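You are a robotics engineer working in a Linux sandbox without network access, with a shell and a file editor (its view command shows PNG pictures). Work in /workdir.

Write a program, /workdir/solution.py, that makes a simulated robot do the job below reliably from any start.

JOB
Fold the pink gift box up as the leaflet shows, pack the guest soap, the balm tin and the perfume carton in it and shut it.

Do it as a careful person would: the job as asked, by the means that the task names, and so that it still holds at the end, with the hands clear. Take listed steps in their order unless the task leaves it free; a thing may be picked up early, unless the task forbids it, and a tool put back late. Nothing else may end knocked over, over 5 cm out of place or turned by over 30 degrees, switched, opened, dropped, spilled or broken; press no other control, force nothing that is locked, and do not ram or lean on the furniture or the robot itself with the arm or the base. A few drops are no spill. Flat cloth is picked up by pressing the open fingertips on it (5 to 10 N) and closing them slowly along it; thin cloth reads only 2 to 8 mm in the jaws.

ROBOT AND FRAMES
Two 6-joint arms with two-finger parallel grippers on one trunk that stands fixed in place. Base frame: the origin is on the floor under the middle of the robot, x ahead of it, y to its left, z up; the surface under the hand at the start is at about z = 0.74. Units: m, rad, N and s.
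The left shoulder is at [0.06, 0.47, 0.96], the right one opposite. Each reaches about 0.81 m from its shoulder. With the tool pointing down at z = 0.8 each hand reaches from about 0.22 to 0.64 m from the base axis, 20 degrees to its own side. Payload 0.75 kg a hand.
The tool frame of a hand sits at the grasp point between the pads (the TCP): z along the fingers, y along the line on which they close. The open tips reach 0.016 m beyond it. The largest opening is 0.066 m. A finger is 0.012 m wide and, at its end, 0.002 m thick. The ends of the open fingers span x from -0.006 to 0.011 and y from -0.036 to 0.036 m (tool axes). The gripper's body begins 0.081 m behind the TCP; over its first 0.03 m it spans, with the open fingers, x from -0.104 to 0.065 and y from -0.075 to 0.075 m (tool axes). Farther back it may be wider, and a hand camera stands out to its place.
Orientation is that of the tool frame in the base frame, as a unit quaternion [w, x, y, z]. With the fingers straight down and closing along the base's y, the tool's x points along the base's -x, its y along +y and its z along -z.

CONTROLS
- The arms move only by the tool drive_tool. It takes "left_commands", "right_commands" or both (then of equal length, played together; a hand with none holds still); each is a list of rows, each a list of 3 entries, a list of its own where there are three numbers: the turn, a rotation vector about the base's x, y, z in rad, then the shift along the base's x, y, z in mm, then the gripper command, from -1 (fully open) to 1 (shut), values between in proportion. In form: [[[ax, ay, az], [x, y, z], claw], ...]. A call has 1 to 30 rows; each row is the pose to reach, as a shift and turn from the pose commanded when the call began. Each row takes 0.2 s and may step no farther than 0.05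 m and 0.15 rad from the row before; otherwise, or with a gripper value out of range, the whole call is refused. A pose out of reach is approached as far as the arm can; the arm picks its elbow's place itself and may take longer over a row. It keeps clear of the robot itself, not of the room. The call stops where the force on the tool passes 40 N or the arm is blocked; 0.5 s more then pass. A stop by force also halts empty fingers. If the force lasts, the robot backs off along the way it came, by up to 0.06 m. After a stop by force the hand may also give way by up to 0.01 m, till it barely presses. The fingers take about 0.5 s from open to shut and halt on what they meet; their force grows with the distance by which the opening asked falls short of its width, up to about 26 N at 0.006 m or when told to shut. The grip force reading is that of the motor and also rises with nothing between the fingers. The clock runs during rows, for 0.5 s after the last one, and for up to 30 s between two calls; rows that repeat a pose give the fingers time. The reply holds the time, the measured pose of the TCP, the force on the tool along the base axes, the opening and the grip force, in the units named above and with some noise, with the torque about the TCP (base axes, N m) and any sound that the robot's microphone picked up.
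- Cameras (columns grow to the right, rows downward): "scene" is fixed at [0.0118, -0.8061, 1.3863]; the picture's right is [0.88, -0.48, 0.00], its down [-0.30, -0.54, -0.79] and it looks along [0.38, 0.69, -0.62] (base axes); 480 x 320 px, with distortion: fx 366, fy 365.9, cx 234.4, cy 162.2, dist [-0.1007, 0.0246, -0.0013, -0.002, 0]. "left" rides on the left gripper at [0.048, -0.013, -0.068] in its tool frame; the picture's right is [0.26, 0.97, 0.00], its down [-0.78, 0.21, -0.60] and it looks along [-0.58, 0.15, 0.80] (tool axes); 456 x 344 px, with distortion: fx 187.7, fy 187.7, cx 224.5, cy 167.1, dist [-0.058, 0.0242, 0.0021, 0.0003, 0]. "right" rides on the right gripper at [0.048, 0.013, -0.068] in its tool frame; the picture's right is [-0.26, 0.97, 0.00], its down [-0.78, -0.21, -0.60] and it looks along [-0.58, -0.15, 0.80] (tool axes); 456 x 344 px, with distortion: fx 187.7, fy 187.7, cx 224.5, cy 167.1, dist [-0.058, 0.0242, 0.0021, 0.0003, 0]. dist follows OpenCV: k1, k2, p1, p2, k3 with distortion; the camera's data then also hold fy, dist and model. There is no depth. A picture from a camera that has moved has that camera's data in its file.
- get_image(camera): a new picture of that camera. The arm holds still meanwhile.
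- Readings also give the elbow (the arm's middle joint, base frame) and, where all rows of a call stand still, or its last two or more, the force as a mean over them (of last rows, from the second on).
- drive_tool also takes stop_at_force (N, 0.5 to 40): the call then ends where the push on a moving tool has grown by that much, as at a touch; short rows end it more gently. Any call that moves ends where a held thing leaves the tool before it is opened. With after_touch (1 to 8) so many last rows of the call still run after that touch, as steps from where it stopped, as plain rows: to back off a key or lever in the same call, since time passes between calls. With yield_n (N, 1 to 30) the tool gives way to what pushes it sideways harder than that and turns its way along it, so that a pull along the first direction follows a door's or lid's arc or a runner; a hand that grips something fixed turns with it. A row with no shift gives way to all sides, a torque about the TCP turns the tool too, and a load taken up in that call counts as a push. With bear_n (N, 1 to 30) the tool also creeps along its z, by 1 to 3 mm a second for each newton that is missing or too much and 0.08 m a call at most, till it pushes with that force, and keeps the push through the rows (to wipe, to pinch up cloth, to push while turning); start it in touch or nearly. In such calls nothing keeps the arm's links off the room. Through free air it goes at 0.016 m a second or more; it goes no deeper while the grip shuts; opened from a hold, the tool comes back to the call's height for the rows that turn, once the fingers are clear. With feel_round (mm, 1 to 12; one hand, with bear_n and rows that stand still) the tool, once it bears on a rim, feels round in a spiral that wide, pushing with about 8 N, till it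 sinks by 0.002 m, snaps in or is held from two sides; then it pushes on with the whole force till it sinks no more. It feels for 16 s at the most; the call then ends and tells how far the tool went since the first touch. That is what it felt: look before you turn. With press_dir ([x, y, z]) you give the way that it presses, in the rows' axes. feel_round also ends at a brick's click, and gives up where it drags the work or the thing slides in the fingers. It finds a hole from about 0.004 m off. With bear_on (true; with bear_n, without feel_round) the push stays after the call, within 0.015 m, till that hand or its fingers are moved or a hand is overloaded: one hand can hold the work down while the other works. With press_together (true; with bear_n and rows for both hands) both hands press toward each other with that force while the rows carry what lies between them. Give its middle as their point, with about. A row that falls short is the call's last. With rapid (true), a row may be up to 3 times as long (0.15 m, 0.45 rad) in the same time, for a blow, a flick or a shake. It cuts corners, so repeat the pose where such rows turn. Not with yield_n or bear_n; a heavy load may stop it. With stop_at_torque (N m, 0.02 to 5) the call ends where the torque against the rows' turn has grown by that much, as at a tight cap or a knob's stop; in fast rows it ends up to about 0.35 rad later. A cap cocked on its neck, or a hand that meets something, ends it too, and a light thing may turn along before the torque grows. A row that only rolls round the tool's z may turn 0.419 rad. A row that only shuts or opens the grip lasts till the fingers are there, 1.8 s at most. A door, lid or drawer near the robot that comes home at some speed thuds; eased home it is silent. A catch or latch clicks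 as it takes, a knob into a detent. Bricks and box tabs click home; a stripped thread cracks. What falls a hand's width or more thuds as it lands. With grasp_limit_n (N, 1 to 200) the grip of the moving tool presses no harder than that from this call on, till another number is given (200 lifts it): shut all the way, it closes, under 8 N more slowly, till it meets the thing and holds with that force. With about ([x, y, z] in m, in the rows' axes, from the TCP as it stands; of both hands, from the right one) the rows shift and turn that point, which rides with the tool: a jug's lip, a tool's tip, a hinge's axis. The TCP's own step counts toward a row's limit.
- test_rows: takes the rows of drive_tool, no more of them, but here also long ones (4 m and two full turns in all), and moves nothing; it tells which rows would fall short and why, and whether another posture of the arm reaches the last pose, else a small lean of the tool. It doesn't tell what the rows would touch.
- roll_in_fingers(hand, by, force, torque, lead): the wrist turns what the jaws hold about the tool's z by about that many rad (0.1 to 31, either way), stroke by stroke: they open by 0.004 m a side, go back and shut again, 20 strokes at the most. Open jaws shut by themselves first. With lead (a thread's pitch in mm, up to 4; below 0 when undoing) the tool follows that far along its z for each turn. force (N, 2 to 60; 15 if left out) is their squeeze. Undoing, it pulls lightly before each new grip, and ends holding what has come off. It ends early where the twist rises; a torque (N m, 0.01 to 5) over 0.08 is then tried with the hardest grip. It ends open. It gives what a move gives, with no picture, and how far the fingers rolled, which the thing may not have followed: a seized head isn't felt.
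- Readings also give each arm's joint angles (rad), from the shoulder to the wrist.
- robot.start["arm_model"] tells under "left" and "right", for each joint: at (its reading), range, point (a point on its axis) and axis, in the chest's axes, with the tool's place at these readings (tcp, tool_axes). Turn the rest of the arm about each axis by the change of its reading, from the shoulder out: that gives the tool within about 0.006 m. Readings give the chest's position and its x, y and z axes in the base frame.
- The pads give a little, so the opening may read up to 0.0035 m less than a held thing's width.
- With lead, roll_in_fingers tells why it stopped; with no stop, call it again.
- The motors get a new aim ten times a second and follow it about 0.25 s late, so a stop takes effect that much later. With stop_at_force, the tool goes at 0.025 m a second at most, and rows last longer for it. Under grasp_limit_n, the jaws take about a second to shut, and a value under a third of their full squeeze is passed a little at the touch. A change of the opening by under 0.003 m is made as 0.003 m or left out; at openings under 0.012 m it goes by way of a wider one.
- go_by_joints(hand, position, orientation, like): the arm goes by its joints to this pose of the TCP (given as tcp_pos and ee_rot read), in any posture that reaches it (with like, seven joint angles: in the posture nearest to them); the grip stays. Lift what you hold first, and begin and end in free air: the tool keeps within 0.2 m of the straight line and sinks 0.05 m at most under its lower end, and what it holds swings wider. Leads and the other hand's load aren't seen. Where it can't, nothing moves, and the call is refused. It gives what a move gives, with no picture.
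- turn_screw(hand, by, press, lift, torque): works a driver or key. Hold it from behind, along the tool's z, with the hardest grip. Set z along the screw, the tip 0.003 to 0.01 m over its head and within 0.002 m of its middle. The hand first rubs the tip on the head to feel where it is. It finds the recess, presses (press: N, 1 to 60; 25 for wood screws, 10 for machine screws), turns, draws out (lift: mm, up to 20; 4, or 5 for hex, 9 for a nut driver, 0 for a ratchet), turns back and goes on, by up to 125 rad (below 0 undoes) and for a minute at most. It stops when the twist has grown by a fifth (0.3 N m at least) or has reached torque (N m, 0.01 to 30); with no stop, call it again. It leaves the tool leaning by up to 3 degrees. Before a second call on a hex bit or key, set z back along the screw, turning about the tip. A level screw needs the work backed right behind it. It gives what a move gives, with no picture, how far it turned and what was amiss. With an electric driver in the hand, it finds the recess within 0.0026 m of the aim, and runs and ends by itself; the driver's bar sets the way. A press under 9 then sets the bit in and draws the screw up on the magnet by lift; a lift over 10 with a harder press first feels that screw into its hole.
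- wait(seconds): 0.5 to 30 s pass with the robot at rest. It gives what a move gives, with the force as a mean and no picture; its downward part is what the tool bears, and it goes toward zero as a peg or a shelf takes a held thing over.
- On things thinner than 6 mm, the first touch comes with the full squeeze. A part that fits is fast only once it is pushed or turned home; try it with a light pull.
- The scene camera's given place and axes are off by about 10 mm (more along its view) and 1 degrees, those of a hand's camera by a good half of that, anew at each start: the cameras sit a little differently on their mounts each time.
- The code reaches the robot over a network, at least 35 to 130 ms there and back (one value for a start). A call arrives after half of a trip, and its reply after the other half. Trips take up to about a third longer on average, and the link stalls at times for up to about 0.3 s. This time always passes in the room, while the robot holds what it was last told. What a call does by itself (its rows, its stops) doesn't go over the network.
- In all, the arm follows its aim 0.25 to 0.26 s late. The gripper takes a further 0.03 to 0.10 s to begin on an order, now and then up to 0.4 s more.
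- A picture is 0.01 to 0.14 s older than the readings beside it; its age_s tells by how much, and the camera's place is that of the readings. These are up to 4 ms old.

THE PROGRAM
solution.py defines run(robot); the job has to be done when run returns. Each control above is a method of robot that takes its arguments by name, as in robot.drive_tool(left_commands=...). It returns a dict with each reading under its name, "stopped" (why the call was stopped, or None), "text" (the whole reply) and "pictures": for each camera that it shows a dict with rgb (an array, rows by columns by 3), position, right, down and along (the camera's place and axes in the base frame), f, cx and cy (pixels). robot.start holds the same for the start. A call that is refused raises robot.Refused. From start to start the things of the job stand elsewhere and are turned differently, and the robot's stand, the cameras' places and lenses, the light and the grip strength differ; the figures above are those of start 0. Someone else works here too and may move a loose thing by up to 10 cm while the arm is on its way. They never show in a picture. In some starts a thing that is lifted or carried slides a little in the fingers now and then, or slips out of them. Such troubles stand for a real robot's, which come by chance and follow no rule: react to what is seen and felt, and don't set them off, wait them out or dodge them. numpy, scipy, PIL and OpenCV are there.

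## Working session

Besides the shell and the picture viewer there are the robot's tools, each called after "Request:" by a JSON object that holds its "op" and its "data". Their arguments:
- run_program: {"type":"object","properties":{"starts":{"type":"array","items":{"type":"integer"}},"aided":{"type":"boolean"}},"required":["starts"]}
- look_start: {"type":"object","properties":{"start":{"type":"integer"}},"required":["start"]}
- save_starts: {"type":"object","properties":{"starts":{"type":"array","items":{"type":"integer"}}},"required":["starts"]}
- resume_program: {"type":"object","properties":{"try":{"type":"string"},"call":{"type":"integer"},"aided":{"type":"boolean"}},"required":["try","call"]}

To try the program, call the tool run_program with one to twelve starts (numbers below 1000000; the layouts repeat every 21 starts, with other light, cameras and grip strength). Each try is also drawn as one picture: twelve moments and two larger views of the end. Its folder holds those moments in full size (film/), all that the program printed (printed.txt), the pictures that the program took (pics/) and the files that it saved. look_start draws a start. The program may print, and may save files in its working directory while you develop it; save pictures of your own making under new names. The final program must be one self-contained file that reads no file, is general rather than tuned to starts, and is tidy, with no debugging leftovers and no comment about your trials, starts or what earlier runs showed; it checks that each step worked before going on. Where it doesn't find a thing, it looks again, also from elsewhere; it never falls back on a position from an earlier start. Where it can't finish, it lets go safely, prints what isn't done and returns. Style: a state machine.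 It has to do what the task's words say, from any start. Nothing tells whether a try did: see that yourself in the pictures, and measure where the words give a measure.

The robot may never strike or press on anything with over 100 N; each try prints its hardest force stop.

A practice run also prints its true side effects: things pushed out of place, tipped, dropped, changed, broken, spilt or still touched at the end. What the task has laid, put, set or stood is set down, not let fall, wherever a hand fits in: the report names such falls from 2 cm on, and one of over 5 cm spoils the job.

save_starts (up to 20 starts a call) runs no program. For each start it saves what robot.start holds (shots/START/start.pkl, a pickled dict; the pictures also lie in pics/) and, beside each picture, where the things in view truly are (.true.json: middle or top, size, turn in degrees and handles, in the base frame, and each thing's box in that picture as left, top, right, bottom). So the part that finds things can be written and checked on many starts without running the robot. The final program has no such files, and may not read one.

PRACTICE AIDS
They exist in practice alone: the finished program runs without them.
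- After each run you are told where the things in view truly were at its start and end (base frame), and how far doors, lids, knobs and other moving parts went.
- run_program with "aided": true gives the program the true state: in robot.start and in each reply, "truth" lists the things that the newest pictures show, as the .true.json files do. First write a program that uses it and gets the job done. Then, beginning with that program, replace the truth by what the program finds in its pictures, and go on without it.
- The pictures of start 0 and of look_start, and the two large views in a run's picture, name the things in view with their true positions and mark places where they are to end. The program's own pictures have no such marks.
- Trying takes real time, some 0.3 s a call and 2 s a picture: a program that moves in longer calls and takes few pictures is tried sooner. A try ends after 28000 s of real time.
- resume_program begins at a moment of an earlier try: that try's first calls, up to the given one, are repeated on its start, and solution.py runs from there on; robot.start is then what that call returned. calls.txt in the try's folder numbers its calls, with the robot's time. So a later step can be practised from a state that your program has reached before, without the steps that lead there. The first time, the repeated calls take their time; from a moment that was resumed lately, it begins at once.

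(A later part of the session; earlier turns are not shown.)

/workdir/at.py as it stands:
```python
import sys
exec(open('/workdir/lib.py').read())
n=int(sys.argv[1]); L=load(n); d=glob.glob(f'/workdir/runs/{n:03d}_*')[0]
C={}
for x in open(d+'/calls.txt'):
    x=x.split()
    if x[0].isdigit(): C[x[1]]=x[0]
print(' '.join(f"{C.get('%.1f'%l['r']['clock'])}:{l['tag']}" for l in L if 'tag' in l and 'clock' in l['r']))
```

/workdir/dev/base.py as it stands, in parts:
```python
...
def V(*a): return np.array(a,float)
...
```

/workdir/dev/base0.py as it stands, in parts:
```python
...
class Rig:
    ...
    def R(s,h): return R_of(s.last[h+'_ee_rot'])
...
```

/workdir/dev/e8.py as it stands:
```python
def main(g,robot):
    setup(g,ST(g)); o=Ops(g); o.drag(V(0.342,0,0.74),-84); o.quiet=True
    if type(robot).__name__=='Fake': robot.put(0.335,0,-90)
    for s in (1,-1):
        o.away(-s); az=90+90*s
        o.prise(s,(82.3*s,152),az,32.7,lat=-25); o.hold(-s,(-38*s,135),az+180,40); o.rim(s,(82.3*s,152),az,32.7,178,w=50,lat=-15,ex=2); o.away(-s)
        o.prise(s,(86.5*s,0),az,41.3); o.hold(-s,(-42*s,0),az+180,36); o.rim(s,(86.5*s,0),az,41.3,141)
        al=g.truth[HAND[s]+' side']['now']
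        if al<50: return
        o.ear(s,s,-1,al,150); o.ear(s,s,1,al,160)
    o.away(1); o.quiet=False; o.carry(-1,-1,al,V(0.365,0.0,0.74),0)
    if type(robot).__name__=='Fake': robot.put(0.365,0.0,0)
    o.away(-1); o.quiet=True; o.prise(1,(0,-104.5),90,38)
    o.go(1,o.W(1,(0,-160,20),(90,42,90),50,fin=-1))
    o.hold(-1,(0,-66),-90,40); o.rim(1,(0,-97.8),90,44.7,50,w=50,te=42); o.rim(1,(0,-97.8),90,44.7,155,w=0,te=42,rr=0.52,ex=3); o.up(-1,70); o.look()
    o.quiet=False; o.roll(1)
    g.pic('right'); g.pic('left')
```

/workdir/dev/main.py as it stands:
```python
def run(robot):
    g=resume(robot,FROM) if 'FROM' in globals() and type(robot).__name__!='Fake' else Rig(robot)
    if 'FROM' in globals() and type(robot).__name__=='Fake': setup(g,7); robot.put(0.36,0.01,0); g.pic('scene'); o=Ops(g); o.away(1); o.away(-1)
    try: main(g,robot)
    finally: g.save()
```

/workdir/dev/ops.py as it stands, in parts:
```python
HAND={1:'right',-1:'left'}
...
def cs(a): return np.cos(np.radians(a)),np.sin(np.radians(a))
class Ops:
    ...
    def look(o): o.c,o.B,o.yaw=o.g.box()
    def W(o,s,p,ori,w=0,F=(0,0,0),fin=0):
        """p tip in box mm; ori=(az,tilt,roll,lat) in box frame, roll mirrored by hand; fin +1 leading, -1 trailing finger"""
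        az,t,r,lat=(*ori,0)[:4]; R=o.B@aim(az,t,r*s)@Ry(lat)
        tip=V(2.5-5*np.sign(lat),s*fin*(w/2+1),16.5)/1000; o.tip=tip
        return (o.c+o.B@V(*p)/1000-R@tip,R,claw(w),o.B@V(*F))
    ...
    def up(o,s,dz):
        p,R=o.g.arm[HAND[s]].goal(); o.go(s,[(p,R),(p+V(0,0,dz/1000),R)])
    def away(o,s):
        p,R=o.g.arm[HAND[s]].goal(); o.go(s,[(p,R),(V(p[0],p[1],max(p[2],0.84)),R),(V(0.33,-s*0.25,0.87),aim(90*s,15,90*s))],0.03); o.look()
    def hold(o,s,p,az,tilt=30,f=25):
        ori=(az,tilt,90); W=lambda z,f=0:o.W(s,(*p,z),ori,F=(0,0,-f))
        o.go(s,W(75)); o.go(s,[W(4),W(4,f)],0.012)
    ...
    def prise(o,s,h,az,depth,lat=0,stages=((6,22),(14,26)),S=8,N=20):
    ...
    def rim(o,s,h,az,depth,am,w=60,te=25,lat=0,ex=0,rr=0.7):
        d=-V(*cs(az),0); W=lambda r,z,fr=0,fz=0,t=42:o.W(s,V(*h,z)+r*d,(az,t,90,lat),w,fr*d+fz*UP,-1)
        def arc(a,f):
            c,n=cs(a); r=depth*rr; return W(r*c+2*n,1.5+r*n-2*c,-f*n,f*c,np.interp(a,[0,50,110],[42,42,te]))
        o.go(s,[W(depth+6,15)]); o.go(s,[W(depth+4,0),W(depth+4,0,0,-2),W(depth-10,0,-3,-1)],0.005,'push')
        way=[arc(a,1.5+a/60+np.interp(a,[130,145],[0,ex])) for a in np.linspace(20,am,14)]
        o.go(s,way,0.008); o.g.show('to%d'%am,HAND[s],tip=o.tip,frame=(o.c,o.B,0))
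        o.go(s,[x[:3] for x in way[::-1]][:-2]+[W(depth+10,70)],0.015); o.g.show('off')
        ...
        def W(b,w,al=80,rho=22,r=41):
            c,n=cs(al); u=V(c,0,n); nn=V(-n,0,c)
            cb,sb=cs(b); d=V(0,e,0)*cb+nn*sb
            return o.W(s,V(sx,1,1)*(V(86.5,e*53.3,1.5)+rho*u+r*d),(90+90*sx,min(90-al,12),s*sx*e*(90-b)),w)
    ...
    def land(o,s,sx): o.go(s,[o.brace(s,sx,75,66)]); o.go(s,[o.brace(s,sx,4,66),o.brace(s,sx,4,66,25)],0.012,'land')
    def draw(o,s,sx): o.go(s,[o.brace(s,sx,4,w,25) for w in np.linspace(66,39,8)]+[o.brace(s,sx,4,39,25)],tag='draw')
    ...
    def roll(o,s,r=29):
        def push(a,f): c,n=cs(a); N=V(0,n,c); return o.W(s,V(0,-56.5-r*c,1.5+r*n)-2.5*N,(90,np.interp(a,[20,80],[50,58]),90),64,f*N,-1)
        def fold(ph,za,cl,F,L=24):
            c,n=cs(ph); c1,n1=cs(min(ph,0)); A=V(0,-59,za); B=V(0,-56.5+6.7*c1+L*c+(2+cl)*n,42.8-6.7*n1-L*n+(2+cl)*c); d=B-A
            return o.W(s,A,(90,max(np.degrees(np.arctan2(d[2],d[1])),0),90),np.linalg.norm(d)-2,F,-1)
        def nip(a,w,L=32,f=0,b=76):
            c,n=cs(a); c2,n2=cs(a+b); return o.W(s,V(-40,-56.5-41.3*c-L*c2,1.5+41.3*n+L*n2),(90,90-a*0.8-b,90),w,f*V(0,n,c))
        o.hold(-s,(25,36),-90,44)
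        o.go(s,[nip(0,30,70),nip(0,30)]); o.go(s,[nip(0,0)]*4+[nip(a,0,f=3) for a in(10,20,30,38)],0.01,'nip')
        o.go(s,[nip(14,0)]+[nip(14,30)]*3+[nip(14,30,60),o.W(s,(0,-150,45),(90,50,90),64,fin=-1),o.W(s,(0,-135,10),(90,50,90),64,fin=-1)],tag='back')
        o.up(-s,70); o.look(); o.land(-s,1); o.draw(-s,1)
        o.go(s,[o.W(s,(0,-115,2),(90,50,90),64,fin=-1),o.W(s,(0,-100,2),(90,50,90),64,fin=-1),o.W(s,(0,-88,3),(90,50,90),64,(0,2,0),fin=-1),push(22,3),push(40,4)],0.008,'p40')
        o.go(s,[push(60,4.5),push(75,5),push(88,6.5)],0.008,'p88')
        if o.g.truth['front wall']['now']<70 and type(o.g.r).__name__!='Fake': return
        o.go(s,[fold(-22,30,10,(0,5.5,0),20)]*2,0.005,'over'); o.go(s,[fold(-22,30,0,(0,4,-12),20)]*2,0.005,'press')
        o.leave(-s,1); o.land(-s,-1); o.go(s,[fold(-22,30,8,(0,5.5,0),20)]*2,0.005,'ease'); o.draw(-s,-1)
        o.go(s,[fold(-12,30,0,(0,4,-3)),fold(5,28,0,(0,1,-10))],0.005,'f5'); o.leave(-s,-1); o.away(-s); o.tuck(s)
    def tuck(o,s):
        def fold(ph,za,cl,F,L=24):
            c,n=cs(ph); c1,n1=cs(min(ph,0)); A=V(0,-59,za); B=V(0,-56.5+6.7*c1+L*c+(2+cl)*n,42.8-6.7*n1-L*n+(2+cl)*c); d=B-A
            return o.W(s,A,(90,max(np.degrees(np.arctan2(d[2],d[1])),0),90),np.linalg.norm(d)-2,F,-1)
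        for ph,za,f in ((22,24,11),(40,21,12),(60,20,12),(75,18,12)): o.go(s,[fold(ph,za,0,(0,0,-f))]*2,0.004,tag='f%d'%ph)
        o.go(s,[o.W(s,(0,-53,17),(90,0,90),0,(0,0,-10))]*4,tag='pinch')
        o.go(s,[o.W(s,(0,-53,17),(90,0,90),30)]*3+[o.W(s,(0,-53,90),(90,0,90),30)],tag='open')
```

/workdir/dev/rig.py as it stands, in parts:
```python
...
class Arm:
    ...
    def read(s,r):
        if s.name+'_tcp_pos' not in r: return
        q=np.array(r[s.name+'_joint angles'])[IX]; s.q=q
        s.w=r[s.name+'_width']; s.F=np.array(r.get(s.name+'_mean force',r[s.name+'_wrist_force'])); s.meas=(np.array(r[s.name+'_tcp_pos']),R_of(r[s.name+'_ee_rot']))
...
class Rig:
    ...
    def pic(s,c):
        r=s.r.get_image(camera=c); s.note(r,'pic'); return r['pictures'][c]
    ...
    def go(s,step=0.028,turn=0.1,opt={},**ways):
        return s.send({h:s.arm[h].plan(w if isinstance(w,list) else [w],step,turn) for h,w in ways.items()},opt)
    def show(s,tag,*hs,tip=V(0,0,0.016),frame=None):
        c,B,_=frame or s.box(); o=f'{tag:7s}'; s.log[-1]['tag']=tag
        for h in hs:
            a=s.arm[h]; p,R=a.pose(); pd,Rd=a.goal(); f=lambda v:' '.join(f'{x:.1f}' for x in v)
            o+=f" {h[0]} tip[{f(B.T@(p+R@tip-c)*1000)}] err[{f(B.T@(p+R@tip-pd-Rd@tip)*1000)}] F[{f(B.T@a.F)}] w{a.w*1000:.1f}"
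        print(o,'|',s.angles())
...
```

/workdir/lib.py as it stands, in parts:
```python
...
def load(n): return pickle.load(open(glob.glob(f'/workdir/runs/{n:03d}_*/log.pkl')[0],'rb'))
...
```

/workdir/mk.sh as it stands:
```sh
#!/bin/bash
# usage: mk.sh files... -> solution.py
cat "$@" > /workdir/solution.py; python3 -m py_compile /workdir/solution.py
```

```bash
cd /workdir
python3 - <<'E'
s=open('dev/ops.py').read()
i=s.index("        o.go(s,[o.W(s,(0,-53,17),(90,0,90),0,(0,0,-10))]*4")
s=s[:i]+'''        o.go(s,[o.W(s,(0,-50,13),(90,0,90),0)]*5,tag='pinch'); o.go(s,[o.W(s,(0,-50,12),(90,0,90),0,(0,0,-6))]*2,tag='seat')
        o.go(s,[o.W(s,(0,-50,13),(90,0,90),30)]*3+[o.W(s,(0,-50,90),(90,0,90),30)],tag='open'); o.look()
    def lidpt(o,b,l,L,out=2.5):
        c,n=cs(b); c2,n2=cs(b+l); N=V(0,-n2,c2); return V(0,56.5+41*c+L*c2,1.5+41*n+L*n2)-out*N,N
    def back(o,s):
        def nip(a,w,h=20): return o.W(s,o.lidpt(a,0,103.2,-h)[0],(-90,-0.8*a,90),w)
        def push(a): p,N=o.lidpt(a,8,60); return o.W(s,p,(-90,np.interp(a,[0,30],[45,55]),90),0,1.3*N)
        o.hold(-s,(0,20),90,36)
        o.go(s,[nip(0,30,60),nip(0,30)]); o.go(s,[nip(0,0)]*4+[nip(a,0) for a in(10,20,30,40)],0.012,'nip')
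        o.go(s,[nip(25,0),nip(12,0)]+[nip(12,30)]*3+[nip(12,30,50),o.W(s,(0,260,70),(-90,45,90),0),o.W(s,(0,240,8),(-90,45,90),0)],tag='back')
        o.go(s,[o.W(s,(0,185,8),(-90,45,90),0)]+[push(a) for a in(15,30,45,60,75,90)],0.012,'bw90')
        o.go(s,[push(a)[:3] for a in(75,60,45,25)],tag='off')
    def shut(o,s):
        def lead(b,l,t,w=62,f=3,L=44): p,N=o.lidpt(b,l,L); return o.W(s,p,(-90,t,90),w,f*N,1)
        def strad(l):
            d=o.lidpt(90,l,44)[0]-V(0,59,28); return lead(90,l,np.degrees(np.arctan2(d[2],-d[1])),np.linalg.norm(d)-2)
        P=lambda y,z,F=(0,0,0):o.W(-s,(0,y,z),(90,50,90),0,F)
        o.go(-s,[P(-54,70)]); o.go(-s,[P(-54,46),P(-54,46,(0,0,-22))],0.01,'hold')
        o.go(s,[lead(30,0,55,30,0)]); o.go(s,[lead(45,5,55,36),lead(60,8,55,46),lead(75,8,58,56),lead(90,10,60),lead(90,25,60)],0.008,'l25')
        for l in(42,52): o.go(s,[strad(l)],0.005,'l%d'%l)
        o.go(-s,[P(-54,46),P(-56,50),P(-66,58)],0.01,'let')
        for l in(60,68): o.go(s,[strad(l)],0.005,'l%d'%l)
        o.go(-s,[P(-50,60),P(-41,60,(0,4,0))],0.005,'flap')
        o.g.go(step=0.003,**{HAND[s]:[strad(76)],HAND[-s]:[P(-43,48,(0,4,-1))]}); o.g.show('in')
        o.go(-s,[P(-52,50),P(-66,58)],0.01,'let')
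        for l in(82,90): o.go(s,[strad(l)],0.005,'l%d'%l)
        o.go(-s,[P(-66,75),P(-36,75),P(-36,46),P(-36,46,(0,0,-10))],0.01,'press'); o.go(-s,[P(-36,46,(0,0,-25))],0.01,'press')
        o.go(-s,[P(-36,46),P(-60,90)],tag='let'); o.up(s,60); o.g.show('free'); o.away(s); o.away(-s); o.g.pic('scene'); o.g.show('end')
'''
s=s.replace("o.land(-s,1); o.draw(-s,1)","o.land(-s,1)").replace("push(40,4)],0.008,'p40')","push(40,4),push(55,4.5)],0.008,'p55'); o.draw(-s,1)")
open('dev/ops.py','w').write(s)
s=open('dev/e8.py').read()
s=s.replace("o.hold(-s,(-38*s,135),az+180,40)","o.hold(-s,(-24*s,116),az+180,38)").replace("178,w=50","178,w=40").replace("0.365,0.0","0.37,-0.02")
s=s.replace("    g.pic('right'); g.pic('left')","""    if type(robot).__name__!='Fake' and g.truth['inner wall']['now']<80: return
    o.quiet=True; o.away(1); o.prise(-1,(0,200.7),-90,32.3); o.hold(1,(0,120),90,40); o.rim(-1,(0,200.7),-90,32.3,178,w=40,ex=3); o.up(1,70); o.look()
    o.quiet=False; o.back(-1); o.up(1,70); o.look(); o.shut(-1)""")
open('dev/e8.py','w').write(s)
E
./mk.sh dev/base.py dev/rig.py dev/ops.py dev/e8.py dev/main.py; python3 dry.py 2>&1| grep -A1 'CLEAR\|Exc\|Err' | cut -c1-100
```

```text
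  CLEAR hand/platform/table [-0. 62. 35.] wrist 0.51 dq 0.25 ['main299', 'roll250']
f5      r tip[-4.2 -57.7 22.7] err[-4.2 1.3 -5.3] F[0.2 0.9 -0.1] w34.4 | (370,-20,1) 0 t0 
  CLEAR hand/platform/table [-0. 52. 35.] wrist 0.54 dq 0.04 ['roll250', 'leave233']
let     l tip[-40.2 5.6 98.1] err[3.8 -8.4 23.1] F[-0.1 -0.1 -0.6] w60.0 | (370,-20,1) 0 t0 
--
  CLEAR hand/platform/table [  7. 130.  19.] wrist 0.49 dq 0.17 ['main301', 'rim205']
to178   l tip[3.7 176.9 3.3] err[3.7 -1.2 -1.0] F[-0.1 -0.1 -0.6] w40.0 | (370,-20,1) 0 t0 
  CLEAR hand/platform/table [  7. 130.  19.] wrist 0.49 dq 0.17 ['main301', 'rim206']
off     | (370,-20,1) 0 t0 
```

Request:
{"op": "run_program", "data": {"starts": [7], "aided": true}}

```text
start 7: the program ran to its end; ended at 514 s after 171 calls; force stops 0; side effects: none; picture: runs/033_start7/film.png
truly, at the start (base frame, m): pink gift box middle [0.358, -0.003, 0.741], turned -103.0 degrees; guest soap middle [0.497, 0.285, 0.749], turned 79.0 degrees; pink gift box inside top [0.36, -0.003, 0.743], turned -103.0 degrees; balm tin middle [0.397, 0.256, 0.749], turned 164.0 degrees; perfume carton middle [0.477, -0.241, 0.75], turned -8.0 degrees; pink gift box right side middle [0.335, -0.108, 0.741], turned to 0.0 degrees (shut 90.0, open 0.0); pink gift box right back ear middle [0.41, -0.124, 0.741], turned to 0.0 degrees (shut 90.0, open 0.0); pink gift box right front ear middle [0.258, -0.09, 0.741], turned to -0.0 degrees (shut 90.0, open 0.0); pink gift box back wall middle [0.434, -0.02, 0.741], turned to -0.0 degrees (shut 90.0, open 0.0); pink gift box front wall middle [0.283, 0.014, 0.741], turned to -0.0 degrees (shut 90.0, open 0.0); pink gift box wall top middle [0.26, 0.019, 0.741],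 turned to -0.0 degrees (shut 90.0, open 0.0); pink gift box right lid wing middle [0.485, -0.13, 0.741], turned to 0.0 degrees (shut 90.0, open 0.0); pink gift box inner wall middle [0.237, 0.024, 0.741], turned to 0.0 degrees (shut 90.0, open 0.0); pink gift box lid middle [0.504, -0.035, 0.741], turned to -0.0 degrees (shut 90.0, open 0.0); pink gift box left side middle [0.382, 0.102, 0.741], turned to 0.0 degrees (shut 90.0, open 0.0); pink gift box left back ear middle [0.456, 0.085, 0.741], turned to 0.0 degrees (shut 90.0, open 0.0)
truly, at the end (base frame, m): pink gift box middle [0.374, 0.009, 0.742], turned 1.0 degrees; guest soap middle [0.497, 0.285, 0.749], turned 79.0 degrees; pink gift box inside top [0.374, 0.011, 0.743], turned 1.0 degrees; balm tin middle [0.396, 0.265, 0.749], turned 165.0 degrees; perfume carton middle [0.477, -0.241, 0.75], turned -8.0 degrees; pink gift box inner wall middle [0.375, -0.053, 0.788], turned to 31.8 degrees (shut 90.0, open 0.0); pink gift box wall top middle [0.375, -0.072, 0.776], turned to 70.2 degrees (shut 90.0, open 0.0); pink gift box front wall middle [0.375, -0.061, 0.757], turned to 49.2 degrees (shut 90.0, open 0.0); pink gift box left front ear middle [0.307, -0.049, 0.768], turned to 81.9 degrees (shut 90.0, open 0.0); pink gift box left side middle [0.282, 0.008, 0.761], turned to 73.5 degrees (shut 90.0, open 0.0); pink gift box right side middle [0.466, 0.01, 0.761], turned to 73.8 degrees (shut 90.0, open 0.0); pink gift box lid flap middle [0.371, 0.226, 0.742], turned to 0.1 degrees (shut 90.0, open 0.0); pink gift box left back ear middle [0.303, 0.065, 0.768], turned to 82.1 degrees (shut 90.0, open 0.0); pink gift box right back ear middle [0.443, 0.067, 0.768], turned to 81.8 degrees (shut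 90.0, open 0.0); pink gift box left lid wing middle [0.29, 0.16, 0.757], turned to 91.0 degrees (shut 90.0, open 0.0); pink gift box back wall middle [0.373, 0.086, 0.742], turned to -0.0 degrees (shut 90.0, open 0.0)
truly, parts that move: pink gift box right side turns from 90 (shut) to 0 (open) degrees: 0 at the start, 0 to 137.5 on the way, 73.8 at the end; pink gift box right back ear turns from 90 (shut) to 0 (open) degrees: 0 at the start, -4.4 to 157.4 on the way, 81.8 at the end; pink gift box right front ear turns from 90 (shut) to 0 (open) degrees: -0 at the start, -4.4 to 149.5 on the way, 81.6 at the end; pink gift box back wall turns from 90 (shut) to 0 (open) degrees: -0 at the start, -0.1 to 1.1 on the way, -0 at the end; pink gift box front wall turns from 90 (shut) to 0 (open) degrees: -0 at the start, -0.1 to 88.4 on the way, 49.2 at the end; pink gift box wall top turns from 90 (shut) to 0 (open) degrees: -0 at the start, -0 to 142.8 on the way, 70.2 at the end; pink gift box right lid wing turns from 90 (shut) to 0 (open) degrees: 0 at the start, 0 to 172 on the way, 90.6 at the end; pink gift box inner wall turns from 90 (shut) to 0 (open) degrees: 0 at the start, -1.8 to 59.7 on the way, 31.8 at the end
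8 RFE=77 WT=74
nip     r tip[-40.8 -79.6 55.0] err[-0.8 -3.5 -1.2] F[-8.1 -15.8 0.9] w2.0 | (372,3,1) 1 t0 FW=35 IW=-2 WT=76
back    r tip[1.7 -133.9 10.3] err[1.7 1.1 0.3] F[-4.5 -3.0 4.4] w63.5 | (372,3,1) 1 t0 FW=11 IW=-1 WT=74
land    l tip[40.7 15.6 2.3] err[-3.3 1.6 -1.7] F[1.9 -1.0 26.5] w65.3 | (372,3,1) 1 t0 
p55     r tip[0.5 -77.6 20.7] err[0.5 -2.4 -3.1] F[8.7 0.9 -11.4] w64.8 | (372,3,1) 1 t0 FW=46
draw    l tip[45.0 17.9 3.0] err[1.0 3.9 -1.0] F[7.7 -6.7 18.6] w43.2 | (369,7,1) 0 t0 FW=48 RFE=89 RS=92
p88     r tip[-4.4 -56.4 29.8] err[-4.4 3.6 -0.6] F[-3.5 -9.6 3.4] w64.5 | (369,7,1) 0 t0 FW=87 LFE=109 RFE=90 WT=65
over    r tip[-5.6 -55.6 28.7] err[-5.6 3.4 -1.3] F[-0.4 -3.9 2.7] w39.5 | (368,8,1) 0 t0 LFE=107 LS=71 WT=63
press   r tip[-7.6 -56.2 25.0] err[-7.6 2.8 -5.0] F[2.0 -1.3 -0.7] w35.2 | (368,8,1) 0 t0 FW=84 IW=2 LFE=118 LS=79 WT=82
let     l tip[44.2 15.3 71.6] err[0.2 1.3 -3.4] F[0.1 -0.2 -5.2] w59.7 | (368,10,1) 0 t0 FW=83 LFE=116 LS=80 RFE=89 RS=87 WT=84
land    l tip[-44.5 15.1 2.7] err[-0.5 1.1 -1.3] F[0.1 0.1 27.3] w64.8 | (368,10,1) 0 t0 FW=82 RS=86
ease    r tip[-6.7 -54.9 28.5] err[-6.7 4.1 -1.5] F[-0.6 -3.2 1.7] w39.0 | (368,10,1) 0 t0 FW=83 IW=1 LFE=102 LS=75 RS=82 WT=69
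draw    l tip[-47.8 15.1 3.6] err[-3.8 1.1 -0.4] F[-8.8 10.6 29.8] w44.0 | (368,10,1) 0 t0 LFE=89 LS=92
  CLEAR hand/platform/table [-0. 63. 35.] wrist 0.53 dq 0.24 ['main299', 'roll250']
f5      r tip[-6.8 -54.7 26.2] err[-6.8 4.3 -1.8] F[-5.6 -3.8 9.4] w35.0 | (368,10,1) 0 t0 FW=88 IW=26 LFE=90 RFE=96 RS=87 WT=77
  CLEAR hand/platform/table [-0. 53. 35.] wrist 0.51 dq 0.05 ['roll250', 'leave233']
let     l tip[-43.5 14.5 74.3] err[0.5 0.5 -0.7] F[0.0 1.0 -5.0] w60.0 | (372,7,1) 0 t0 FW=87 IW=19 LFE=89 LS=90 RFE=90 RS=90 WT=97
f22     r tip[-4.3 -61.7 16.3] err[-4.3 -2.7 -7.7] F[-5.6 -5.6 7.6] w32.3 | (372,6,1) 0 t0 FW=88 IW=28 LFE=90 WT=98
f40     r tip[-4.0 -62.0 13.3] err[-4.0 -3.0 -7.7] F[-4.2 -5.0 7.3] w27.0 | (372,6,1) 0 t0 IW=45
  slip at 2 of 3
f60     r tip[-4.4 -61.4 11.1] err[-4.4 -2.4 -8.9] F[-5.6 -6.9 7.2] w20.5 | (372,6,1) 0 t0 IW=59
f75     r tip[-4.7 -58.2 11.7] err[-4.7 0.8 -6.3] F[1.4 5.4 11.8] w20.5 | (372,6,1) 0 t0 IW=60
pinch   r tip[-0.5 -47.0 15.8] err[-0.5 3.0 2.8] F[-6.6 -9.0 5.0] w20.5 | (375,8,3) 1 t1 BW=1
seat    r tip[-1.0 -47.4 13.4] err[-1.0 2.6 1.4] F[-1.8 -4.0 13.0] w20.5 | (375,8,1) 1 t0 
open    r tip[-2.2 -48.9 87.2] err[-2.2 1.1 -2.8] F[1.3 2.5 -4.8] w30.5 | (374,9,2) 1 t0 FW=49 IW=32 LFE=82 LS=74 RFE=82 RS=74 WT=70
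```

```bash
cd /workdir && python3 at.py 33 | cut -c330- && cat > dev/e9.py <<'E'
FROM='033_start7'
def main(g,robot):
    o=Ops(g); s=1
    o.go(s,[o.W(s,(0,-48,6),(90,0,90),24,(0,0,-8))]*3,tag='low')
    for z,t in ((8,0),(12,0),(20,0),(20,-6),(20,4)):
        o.go(s,[o.W(s,(0,-49,z),(90,t,90),0)]*4,tag='pinch'); print(g.last['right_finger_force'])
        if g.R.w<0.011: break
    o.go(s,[o.W(s,(0,-50,8),(90,0,90),0,(0,0,-6))]*2,tag='seat')
    o.go(s,[o.W(s,(0,-50,9),(90,0,90),30)]*3+[o.W(s,(0,-50,90),(90,0,90),30)],tag='open'); o.look()
    if g.truth['inner wall']['now']<80: return
    o.quiet=True; o.away(1); o.prise(-1,(0,200.7),-90,32.3); o.hold(1,(0,120),90,40); o.rim(-1,(0,200.7),-90,32.3,178,w=40,ex=3); o.up(1,70); o.look()
    o.quiet=False; o.back(-1); o.up(1,70); o.look(); o.shut(-1)
E
./mk.sh dev/base.py dev/rig.py dev/ops.py dev/e9.py dev/main.py; python3 - <<'E'
exec(open('/workdir/lib.py').read())
for n in (31,33): print([(l['tag'],l['r']['right_finger_force']) for l in load(n)[-8:] if 'tag' in l])
E
```

```text
5 161:let 163:f22 164:f40 167:f60 168:f75 169:pinch 170:seat 171:open
[('f22', 1.0), ('f40', 1.3), ('f60', 3.8), ('f75', 23.0), ('pinch', 23.3), ('open', 0.7)]
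[('f40', 2.5), ('f60', 21.5), ('f75', 21.5), ('pinch', 21.6), ('seat', 22.4), ('open', 0.1)]
```

Request:
{"op": "resume_program", "data": {"try": "033_start7", "call": 168, "aided": true}}

```text
start 7: the program crashed; ended at 512 s after 2 calls; force stops 0; side effects: gb box front is still touched; gb box inner is still touched; picture: runs/034_start7/film.png
truly, at the start (base frame, m): pink gift box middle [0.358, -0.003, 0.741], turned -103.0 degrees; guest soap middle [0.497, 0.285, 0.749], turned 79.0 degrees; pink gift box inside top [0.36, -0.003, 0.743], turned -103.0 degrees; balm tin middle [0.397, 0.256, 0.749], turned 164.0 degrees; perfume carton middle [0.477, -0.241, 0.75], turned -8.0 degrees; pink gift box right side middle [0.335, -0.108, 0.741], turned to 0.0 degrees (shut 90.0, open 0.0); pink gift box right back ear middle [0.41, -0.124, 0.741], turned to 0.0 degrees (shut 90.0, open 0.0); pink gift box right front ear middle [0.258, -0.09, 0.741], turned to -0.0 degrees (shut 90.0, open 0.0); pink gift box back wall middle [0.434, -0.02, 0.741], turned to -0.0 degrees (shut 90.0, open 0.0); pink gift box front wall middle [0.283, 0.014, 0.741], turned to -0.0 degrees (shut 90.0, open 0.0); pink gift box wall top middle [0.26, 0.019, 0.741], turned to -0.0 degrees (shut 90.0, open 0.0); pink gift box right lid wing middle [0.485, -0.13, 0.741], turned to 0.0 degrees (shut 90.0, open 0.0); pink gift box inner wall middle [0.237, 0.024, 0.741], turned to 0.0 degrees (shut 90.0, open 0.0); pink gift box lid middle [0.504, -0.035, 0.741], turned to -0.0 degrees (shut 90.0, open 0.0); pink gift box left side middle [0.382, 0.102, 0.741], turned to 0.0 degrees (shut 90.0, open 0.0); pink gift box left back ear middle [0.456,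 0.085, 0.741], turned to 0.0 degrees (shut 90.0, open 0.0)
truly, at the end (base frame, m): pink gift box middle [0.378, 0.005, 0.745], turned 0.0 degrees; guest soap middle [0.497, 0.285, 0.749], turned 79.0 degrees; pink gift box inside top [0.378, 0.006, 0.747], turned 0.0 degrees; balm tin middle [0.396, 0.265, 0.749], turned 165.0 degrees; perfume carton middle [0.477, -0.241, 0.75], turned -8.0 degrees; pink gift box inner wall middle [0.378, -0.039, 0.767], turned to 65.4 degrees (shut 90.0, open 0.0); pink gift box front wall middle [0.378, -0.053, 0.766], turned to 88.4 degrees (shut 90.0, open 0.0); pink gift box wall top middle [0.378, -0.05, 0.786], turned to 93.4 degrees (shut 90.0, open 0.0); pink gift box left front ear middle [0.317, -0.049, 0.765], turned to 89.5 degrees (shut 90.0, open 0.0); pink gift box left side middle [0.291, 0.004, 0.765], turned to 89.7 degrees (shut 90.0, open 0.0); pink gift box right side middle [0.464, 0.005, 0.766], turned to 89.8 degrees (shut 90.0, open 0.0); pink gift box left back ear middle [0.314, 0.061, 0.765], turned to 82.1 degrees (shut 90.0, open 0.0); pink gift box right back ear middle [0.441, 0.062, 0.766], turned to 81.8 degrees (shut 90.0, open 0.0); pink gift box back wall middle [0.377, 0.082, 0.745], turned to 0.1 degrees (shut 90.0, open 0.0); pink gift box lid flap middle [0.376, 0.221, 0.746], turned to 0.1 degrees (shut 90.0, open 0.0); pink gift box left lid wing middle [0.295, 0.156, 0.76], turned to 91.0 degrees (shut 90.0, open 0.0)
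truly, parts that move: pink gift box right side turns from 90 (shut) to 0 (open) degrees: 0 at the start, 0 to 137.5 on the way, 89.8 at the end; pink gift box right back ear turns from 90 (shut) to 0 (open) degrees: 0 at the start, -4.4 to 157.4 on the way, 81.8 at the end; pink gift box right front ear turns from 90 (shut) to 0 (open) degrees: -0 at the start, -4.4 to 149.5 on the way, 89.5 at the end; pink gift box back wall turns from 90 (shut) to 0 (open) degrees: -0 at the start, -0.1 to 0.1 on the way, 0.1 at the end; pink gift box front wall turns from 90 (shut) to 0 (open) degrees: -0 at the start, -0.1 to 88.4 on the way, 88.4 at the end; pink gift box wall top turns from 90 (shut) to 0 (open) degrees: -0 at the start, -0 to 142.8 on the way, 93.4 at the end; pink gift box right lid wing turns from 90 (shut) to 0 (open) degrees: 0 at the start, 0 to 172 on the way, 90.6 at the end; pink gift box inner wall turns from 90 (shut) to 0 (open) degrees: 0 at the start, -1.8 to 65.4 on the way, 65.4 at the end
low     r tip[0.4 -50.0 3.4] err[0.4 -2.0 -2.6] F[-6.3 -9.6 9.5] w23.2 | (377,3,1) 0 t0 FW=88 IW=64 LBE=82 LFE=90 LLW=91 LS=90 RBE=82 RFE=90 RLW=91 RS=90 WT=95
pinch   r tip[1.6 -49.0 7.3] err[1.6 0.0 -0.7] F[4.2 6.6 -5.6] w22.7 | (378,5,5) 0 t0 IW=65 WT=94
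20.7
Traceback (most recent call last):
  File "solution.py", line 299, in run
    try: main(g,robot)
         ~~~~^^^^^^^^^
  File "solution.py", line 290, in main
    if g.R.w<0.011: break
       ^^^
AttributeError: 'Rig' object has no attribute 'R'. Did you mean: 'r'?
```

```bash
cd /workdir && ls && wc -l dev/*.py
```

```text
__pycache__
at.py
ba.py
cal13.pkl
cal4.pkl
cal7.pkl
dev
dry.py
fing.py
hid.py
lay.py
lib.py
mk.sh
mont.py
outline.py
pics
runs
shots
solution.py
start0
t.py
view
views.pkl
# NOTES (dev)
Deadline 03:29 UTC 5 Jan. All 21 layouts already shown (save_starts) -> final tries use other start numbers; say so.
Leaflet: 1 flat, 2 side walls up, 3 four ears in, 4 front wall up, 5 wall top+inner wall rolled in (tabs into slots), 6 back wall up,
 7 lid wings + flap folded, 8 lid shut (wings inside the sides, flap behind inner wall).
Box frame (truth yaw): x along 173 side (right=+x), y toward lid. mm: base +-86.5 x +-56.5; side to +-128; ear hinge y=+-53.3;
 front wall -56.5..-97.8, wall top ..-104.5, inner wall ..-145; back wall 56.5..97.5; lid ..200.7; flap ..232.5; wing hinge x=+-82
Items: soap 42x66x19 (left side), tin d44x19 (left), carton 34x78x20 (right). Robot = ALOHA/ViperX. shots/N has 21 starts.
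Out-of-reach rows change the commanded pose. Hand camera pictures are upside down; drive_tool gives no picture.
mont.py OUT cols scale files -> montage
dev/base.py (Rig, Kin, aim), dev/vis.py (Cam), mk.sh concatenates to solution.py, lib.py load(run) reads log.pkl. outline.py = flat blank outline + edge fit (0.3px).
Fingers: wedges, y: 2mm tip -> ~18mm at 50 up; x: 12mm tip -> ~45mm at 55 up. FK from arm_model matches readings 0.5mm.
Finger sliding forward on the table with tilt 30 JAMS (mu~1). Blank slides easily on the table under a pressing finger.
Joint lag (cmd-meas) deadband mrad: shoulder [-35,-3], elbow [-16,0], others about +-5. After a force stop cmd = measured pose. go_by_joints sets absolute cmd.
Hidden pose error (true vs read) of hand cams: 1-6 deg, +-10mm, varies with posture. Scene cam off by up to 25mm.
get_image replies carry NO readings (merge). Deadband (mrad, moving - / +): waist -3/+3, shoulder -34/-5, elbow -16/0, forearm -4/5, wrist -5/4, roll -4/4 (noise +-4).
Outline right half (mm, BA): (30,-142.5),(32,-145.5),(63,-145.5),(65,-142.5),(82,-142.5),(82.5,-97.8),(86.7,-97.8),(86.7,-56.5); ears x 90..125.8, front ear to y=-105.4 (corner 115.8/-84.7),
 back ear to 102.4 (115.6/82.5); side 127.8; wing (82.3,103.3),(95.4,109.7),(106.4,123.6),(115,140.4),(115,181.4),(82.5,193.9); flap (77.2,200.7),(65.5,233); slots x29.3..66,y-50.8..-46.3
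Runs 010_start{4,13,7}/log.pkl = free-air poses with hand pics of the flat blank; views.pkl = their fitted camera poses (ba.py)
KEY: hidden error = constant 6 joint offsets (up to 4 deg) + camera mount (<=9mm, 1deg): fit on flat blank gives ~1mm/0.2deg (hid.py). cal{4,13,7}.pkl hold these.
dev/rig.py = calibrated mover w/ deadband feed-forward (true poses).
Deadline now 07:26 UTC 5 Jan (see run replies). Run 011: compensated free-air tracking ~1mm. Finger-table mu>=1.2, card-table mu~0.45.
Arm stiffness: radial 3-4 N/mm, vertical ~1, tangential (waist) 0.2 -> use force feed-forward dq=K^-1 J^T F. Side wall lifted by edge friction to 8deg then slipped (push too weak/sideways).
   40 dev/base.py
   95 dev/base0.py
   10 dev/e1.py
   15 dev/e2.py
   23 dev/e3.py
   11 dev/e4.py
   22 dev/e5.py
   28 dev/e6.py
   29 dev/e7.py
   19 dev/e8.py
   12 dev/e9.py
    5 dev/main.py
  128 dev/ops.py
  115 dev/rig.py
   17 dev/vis.py
  569 total
```

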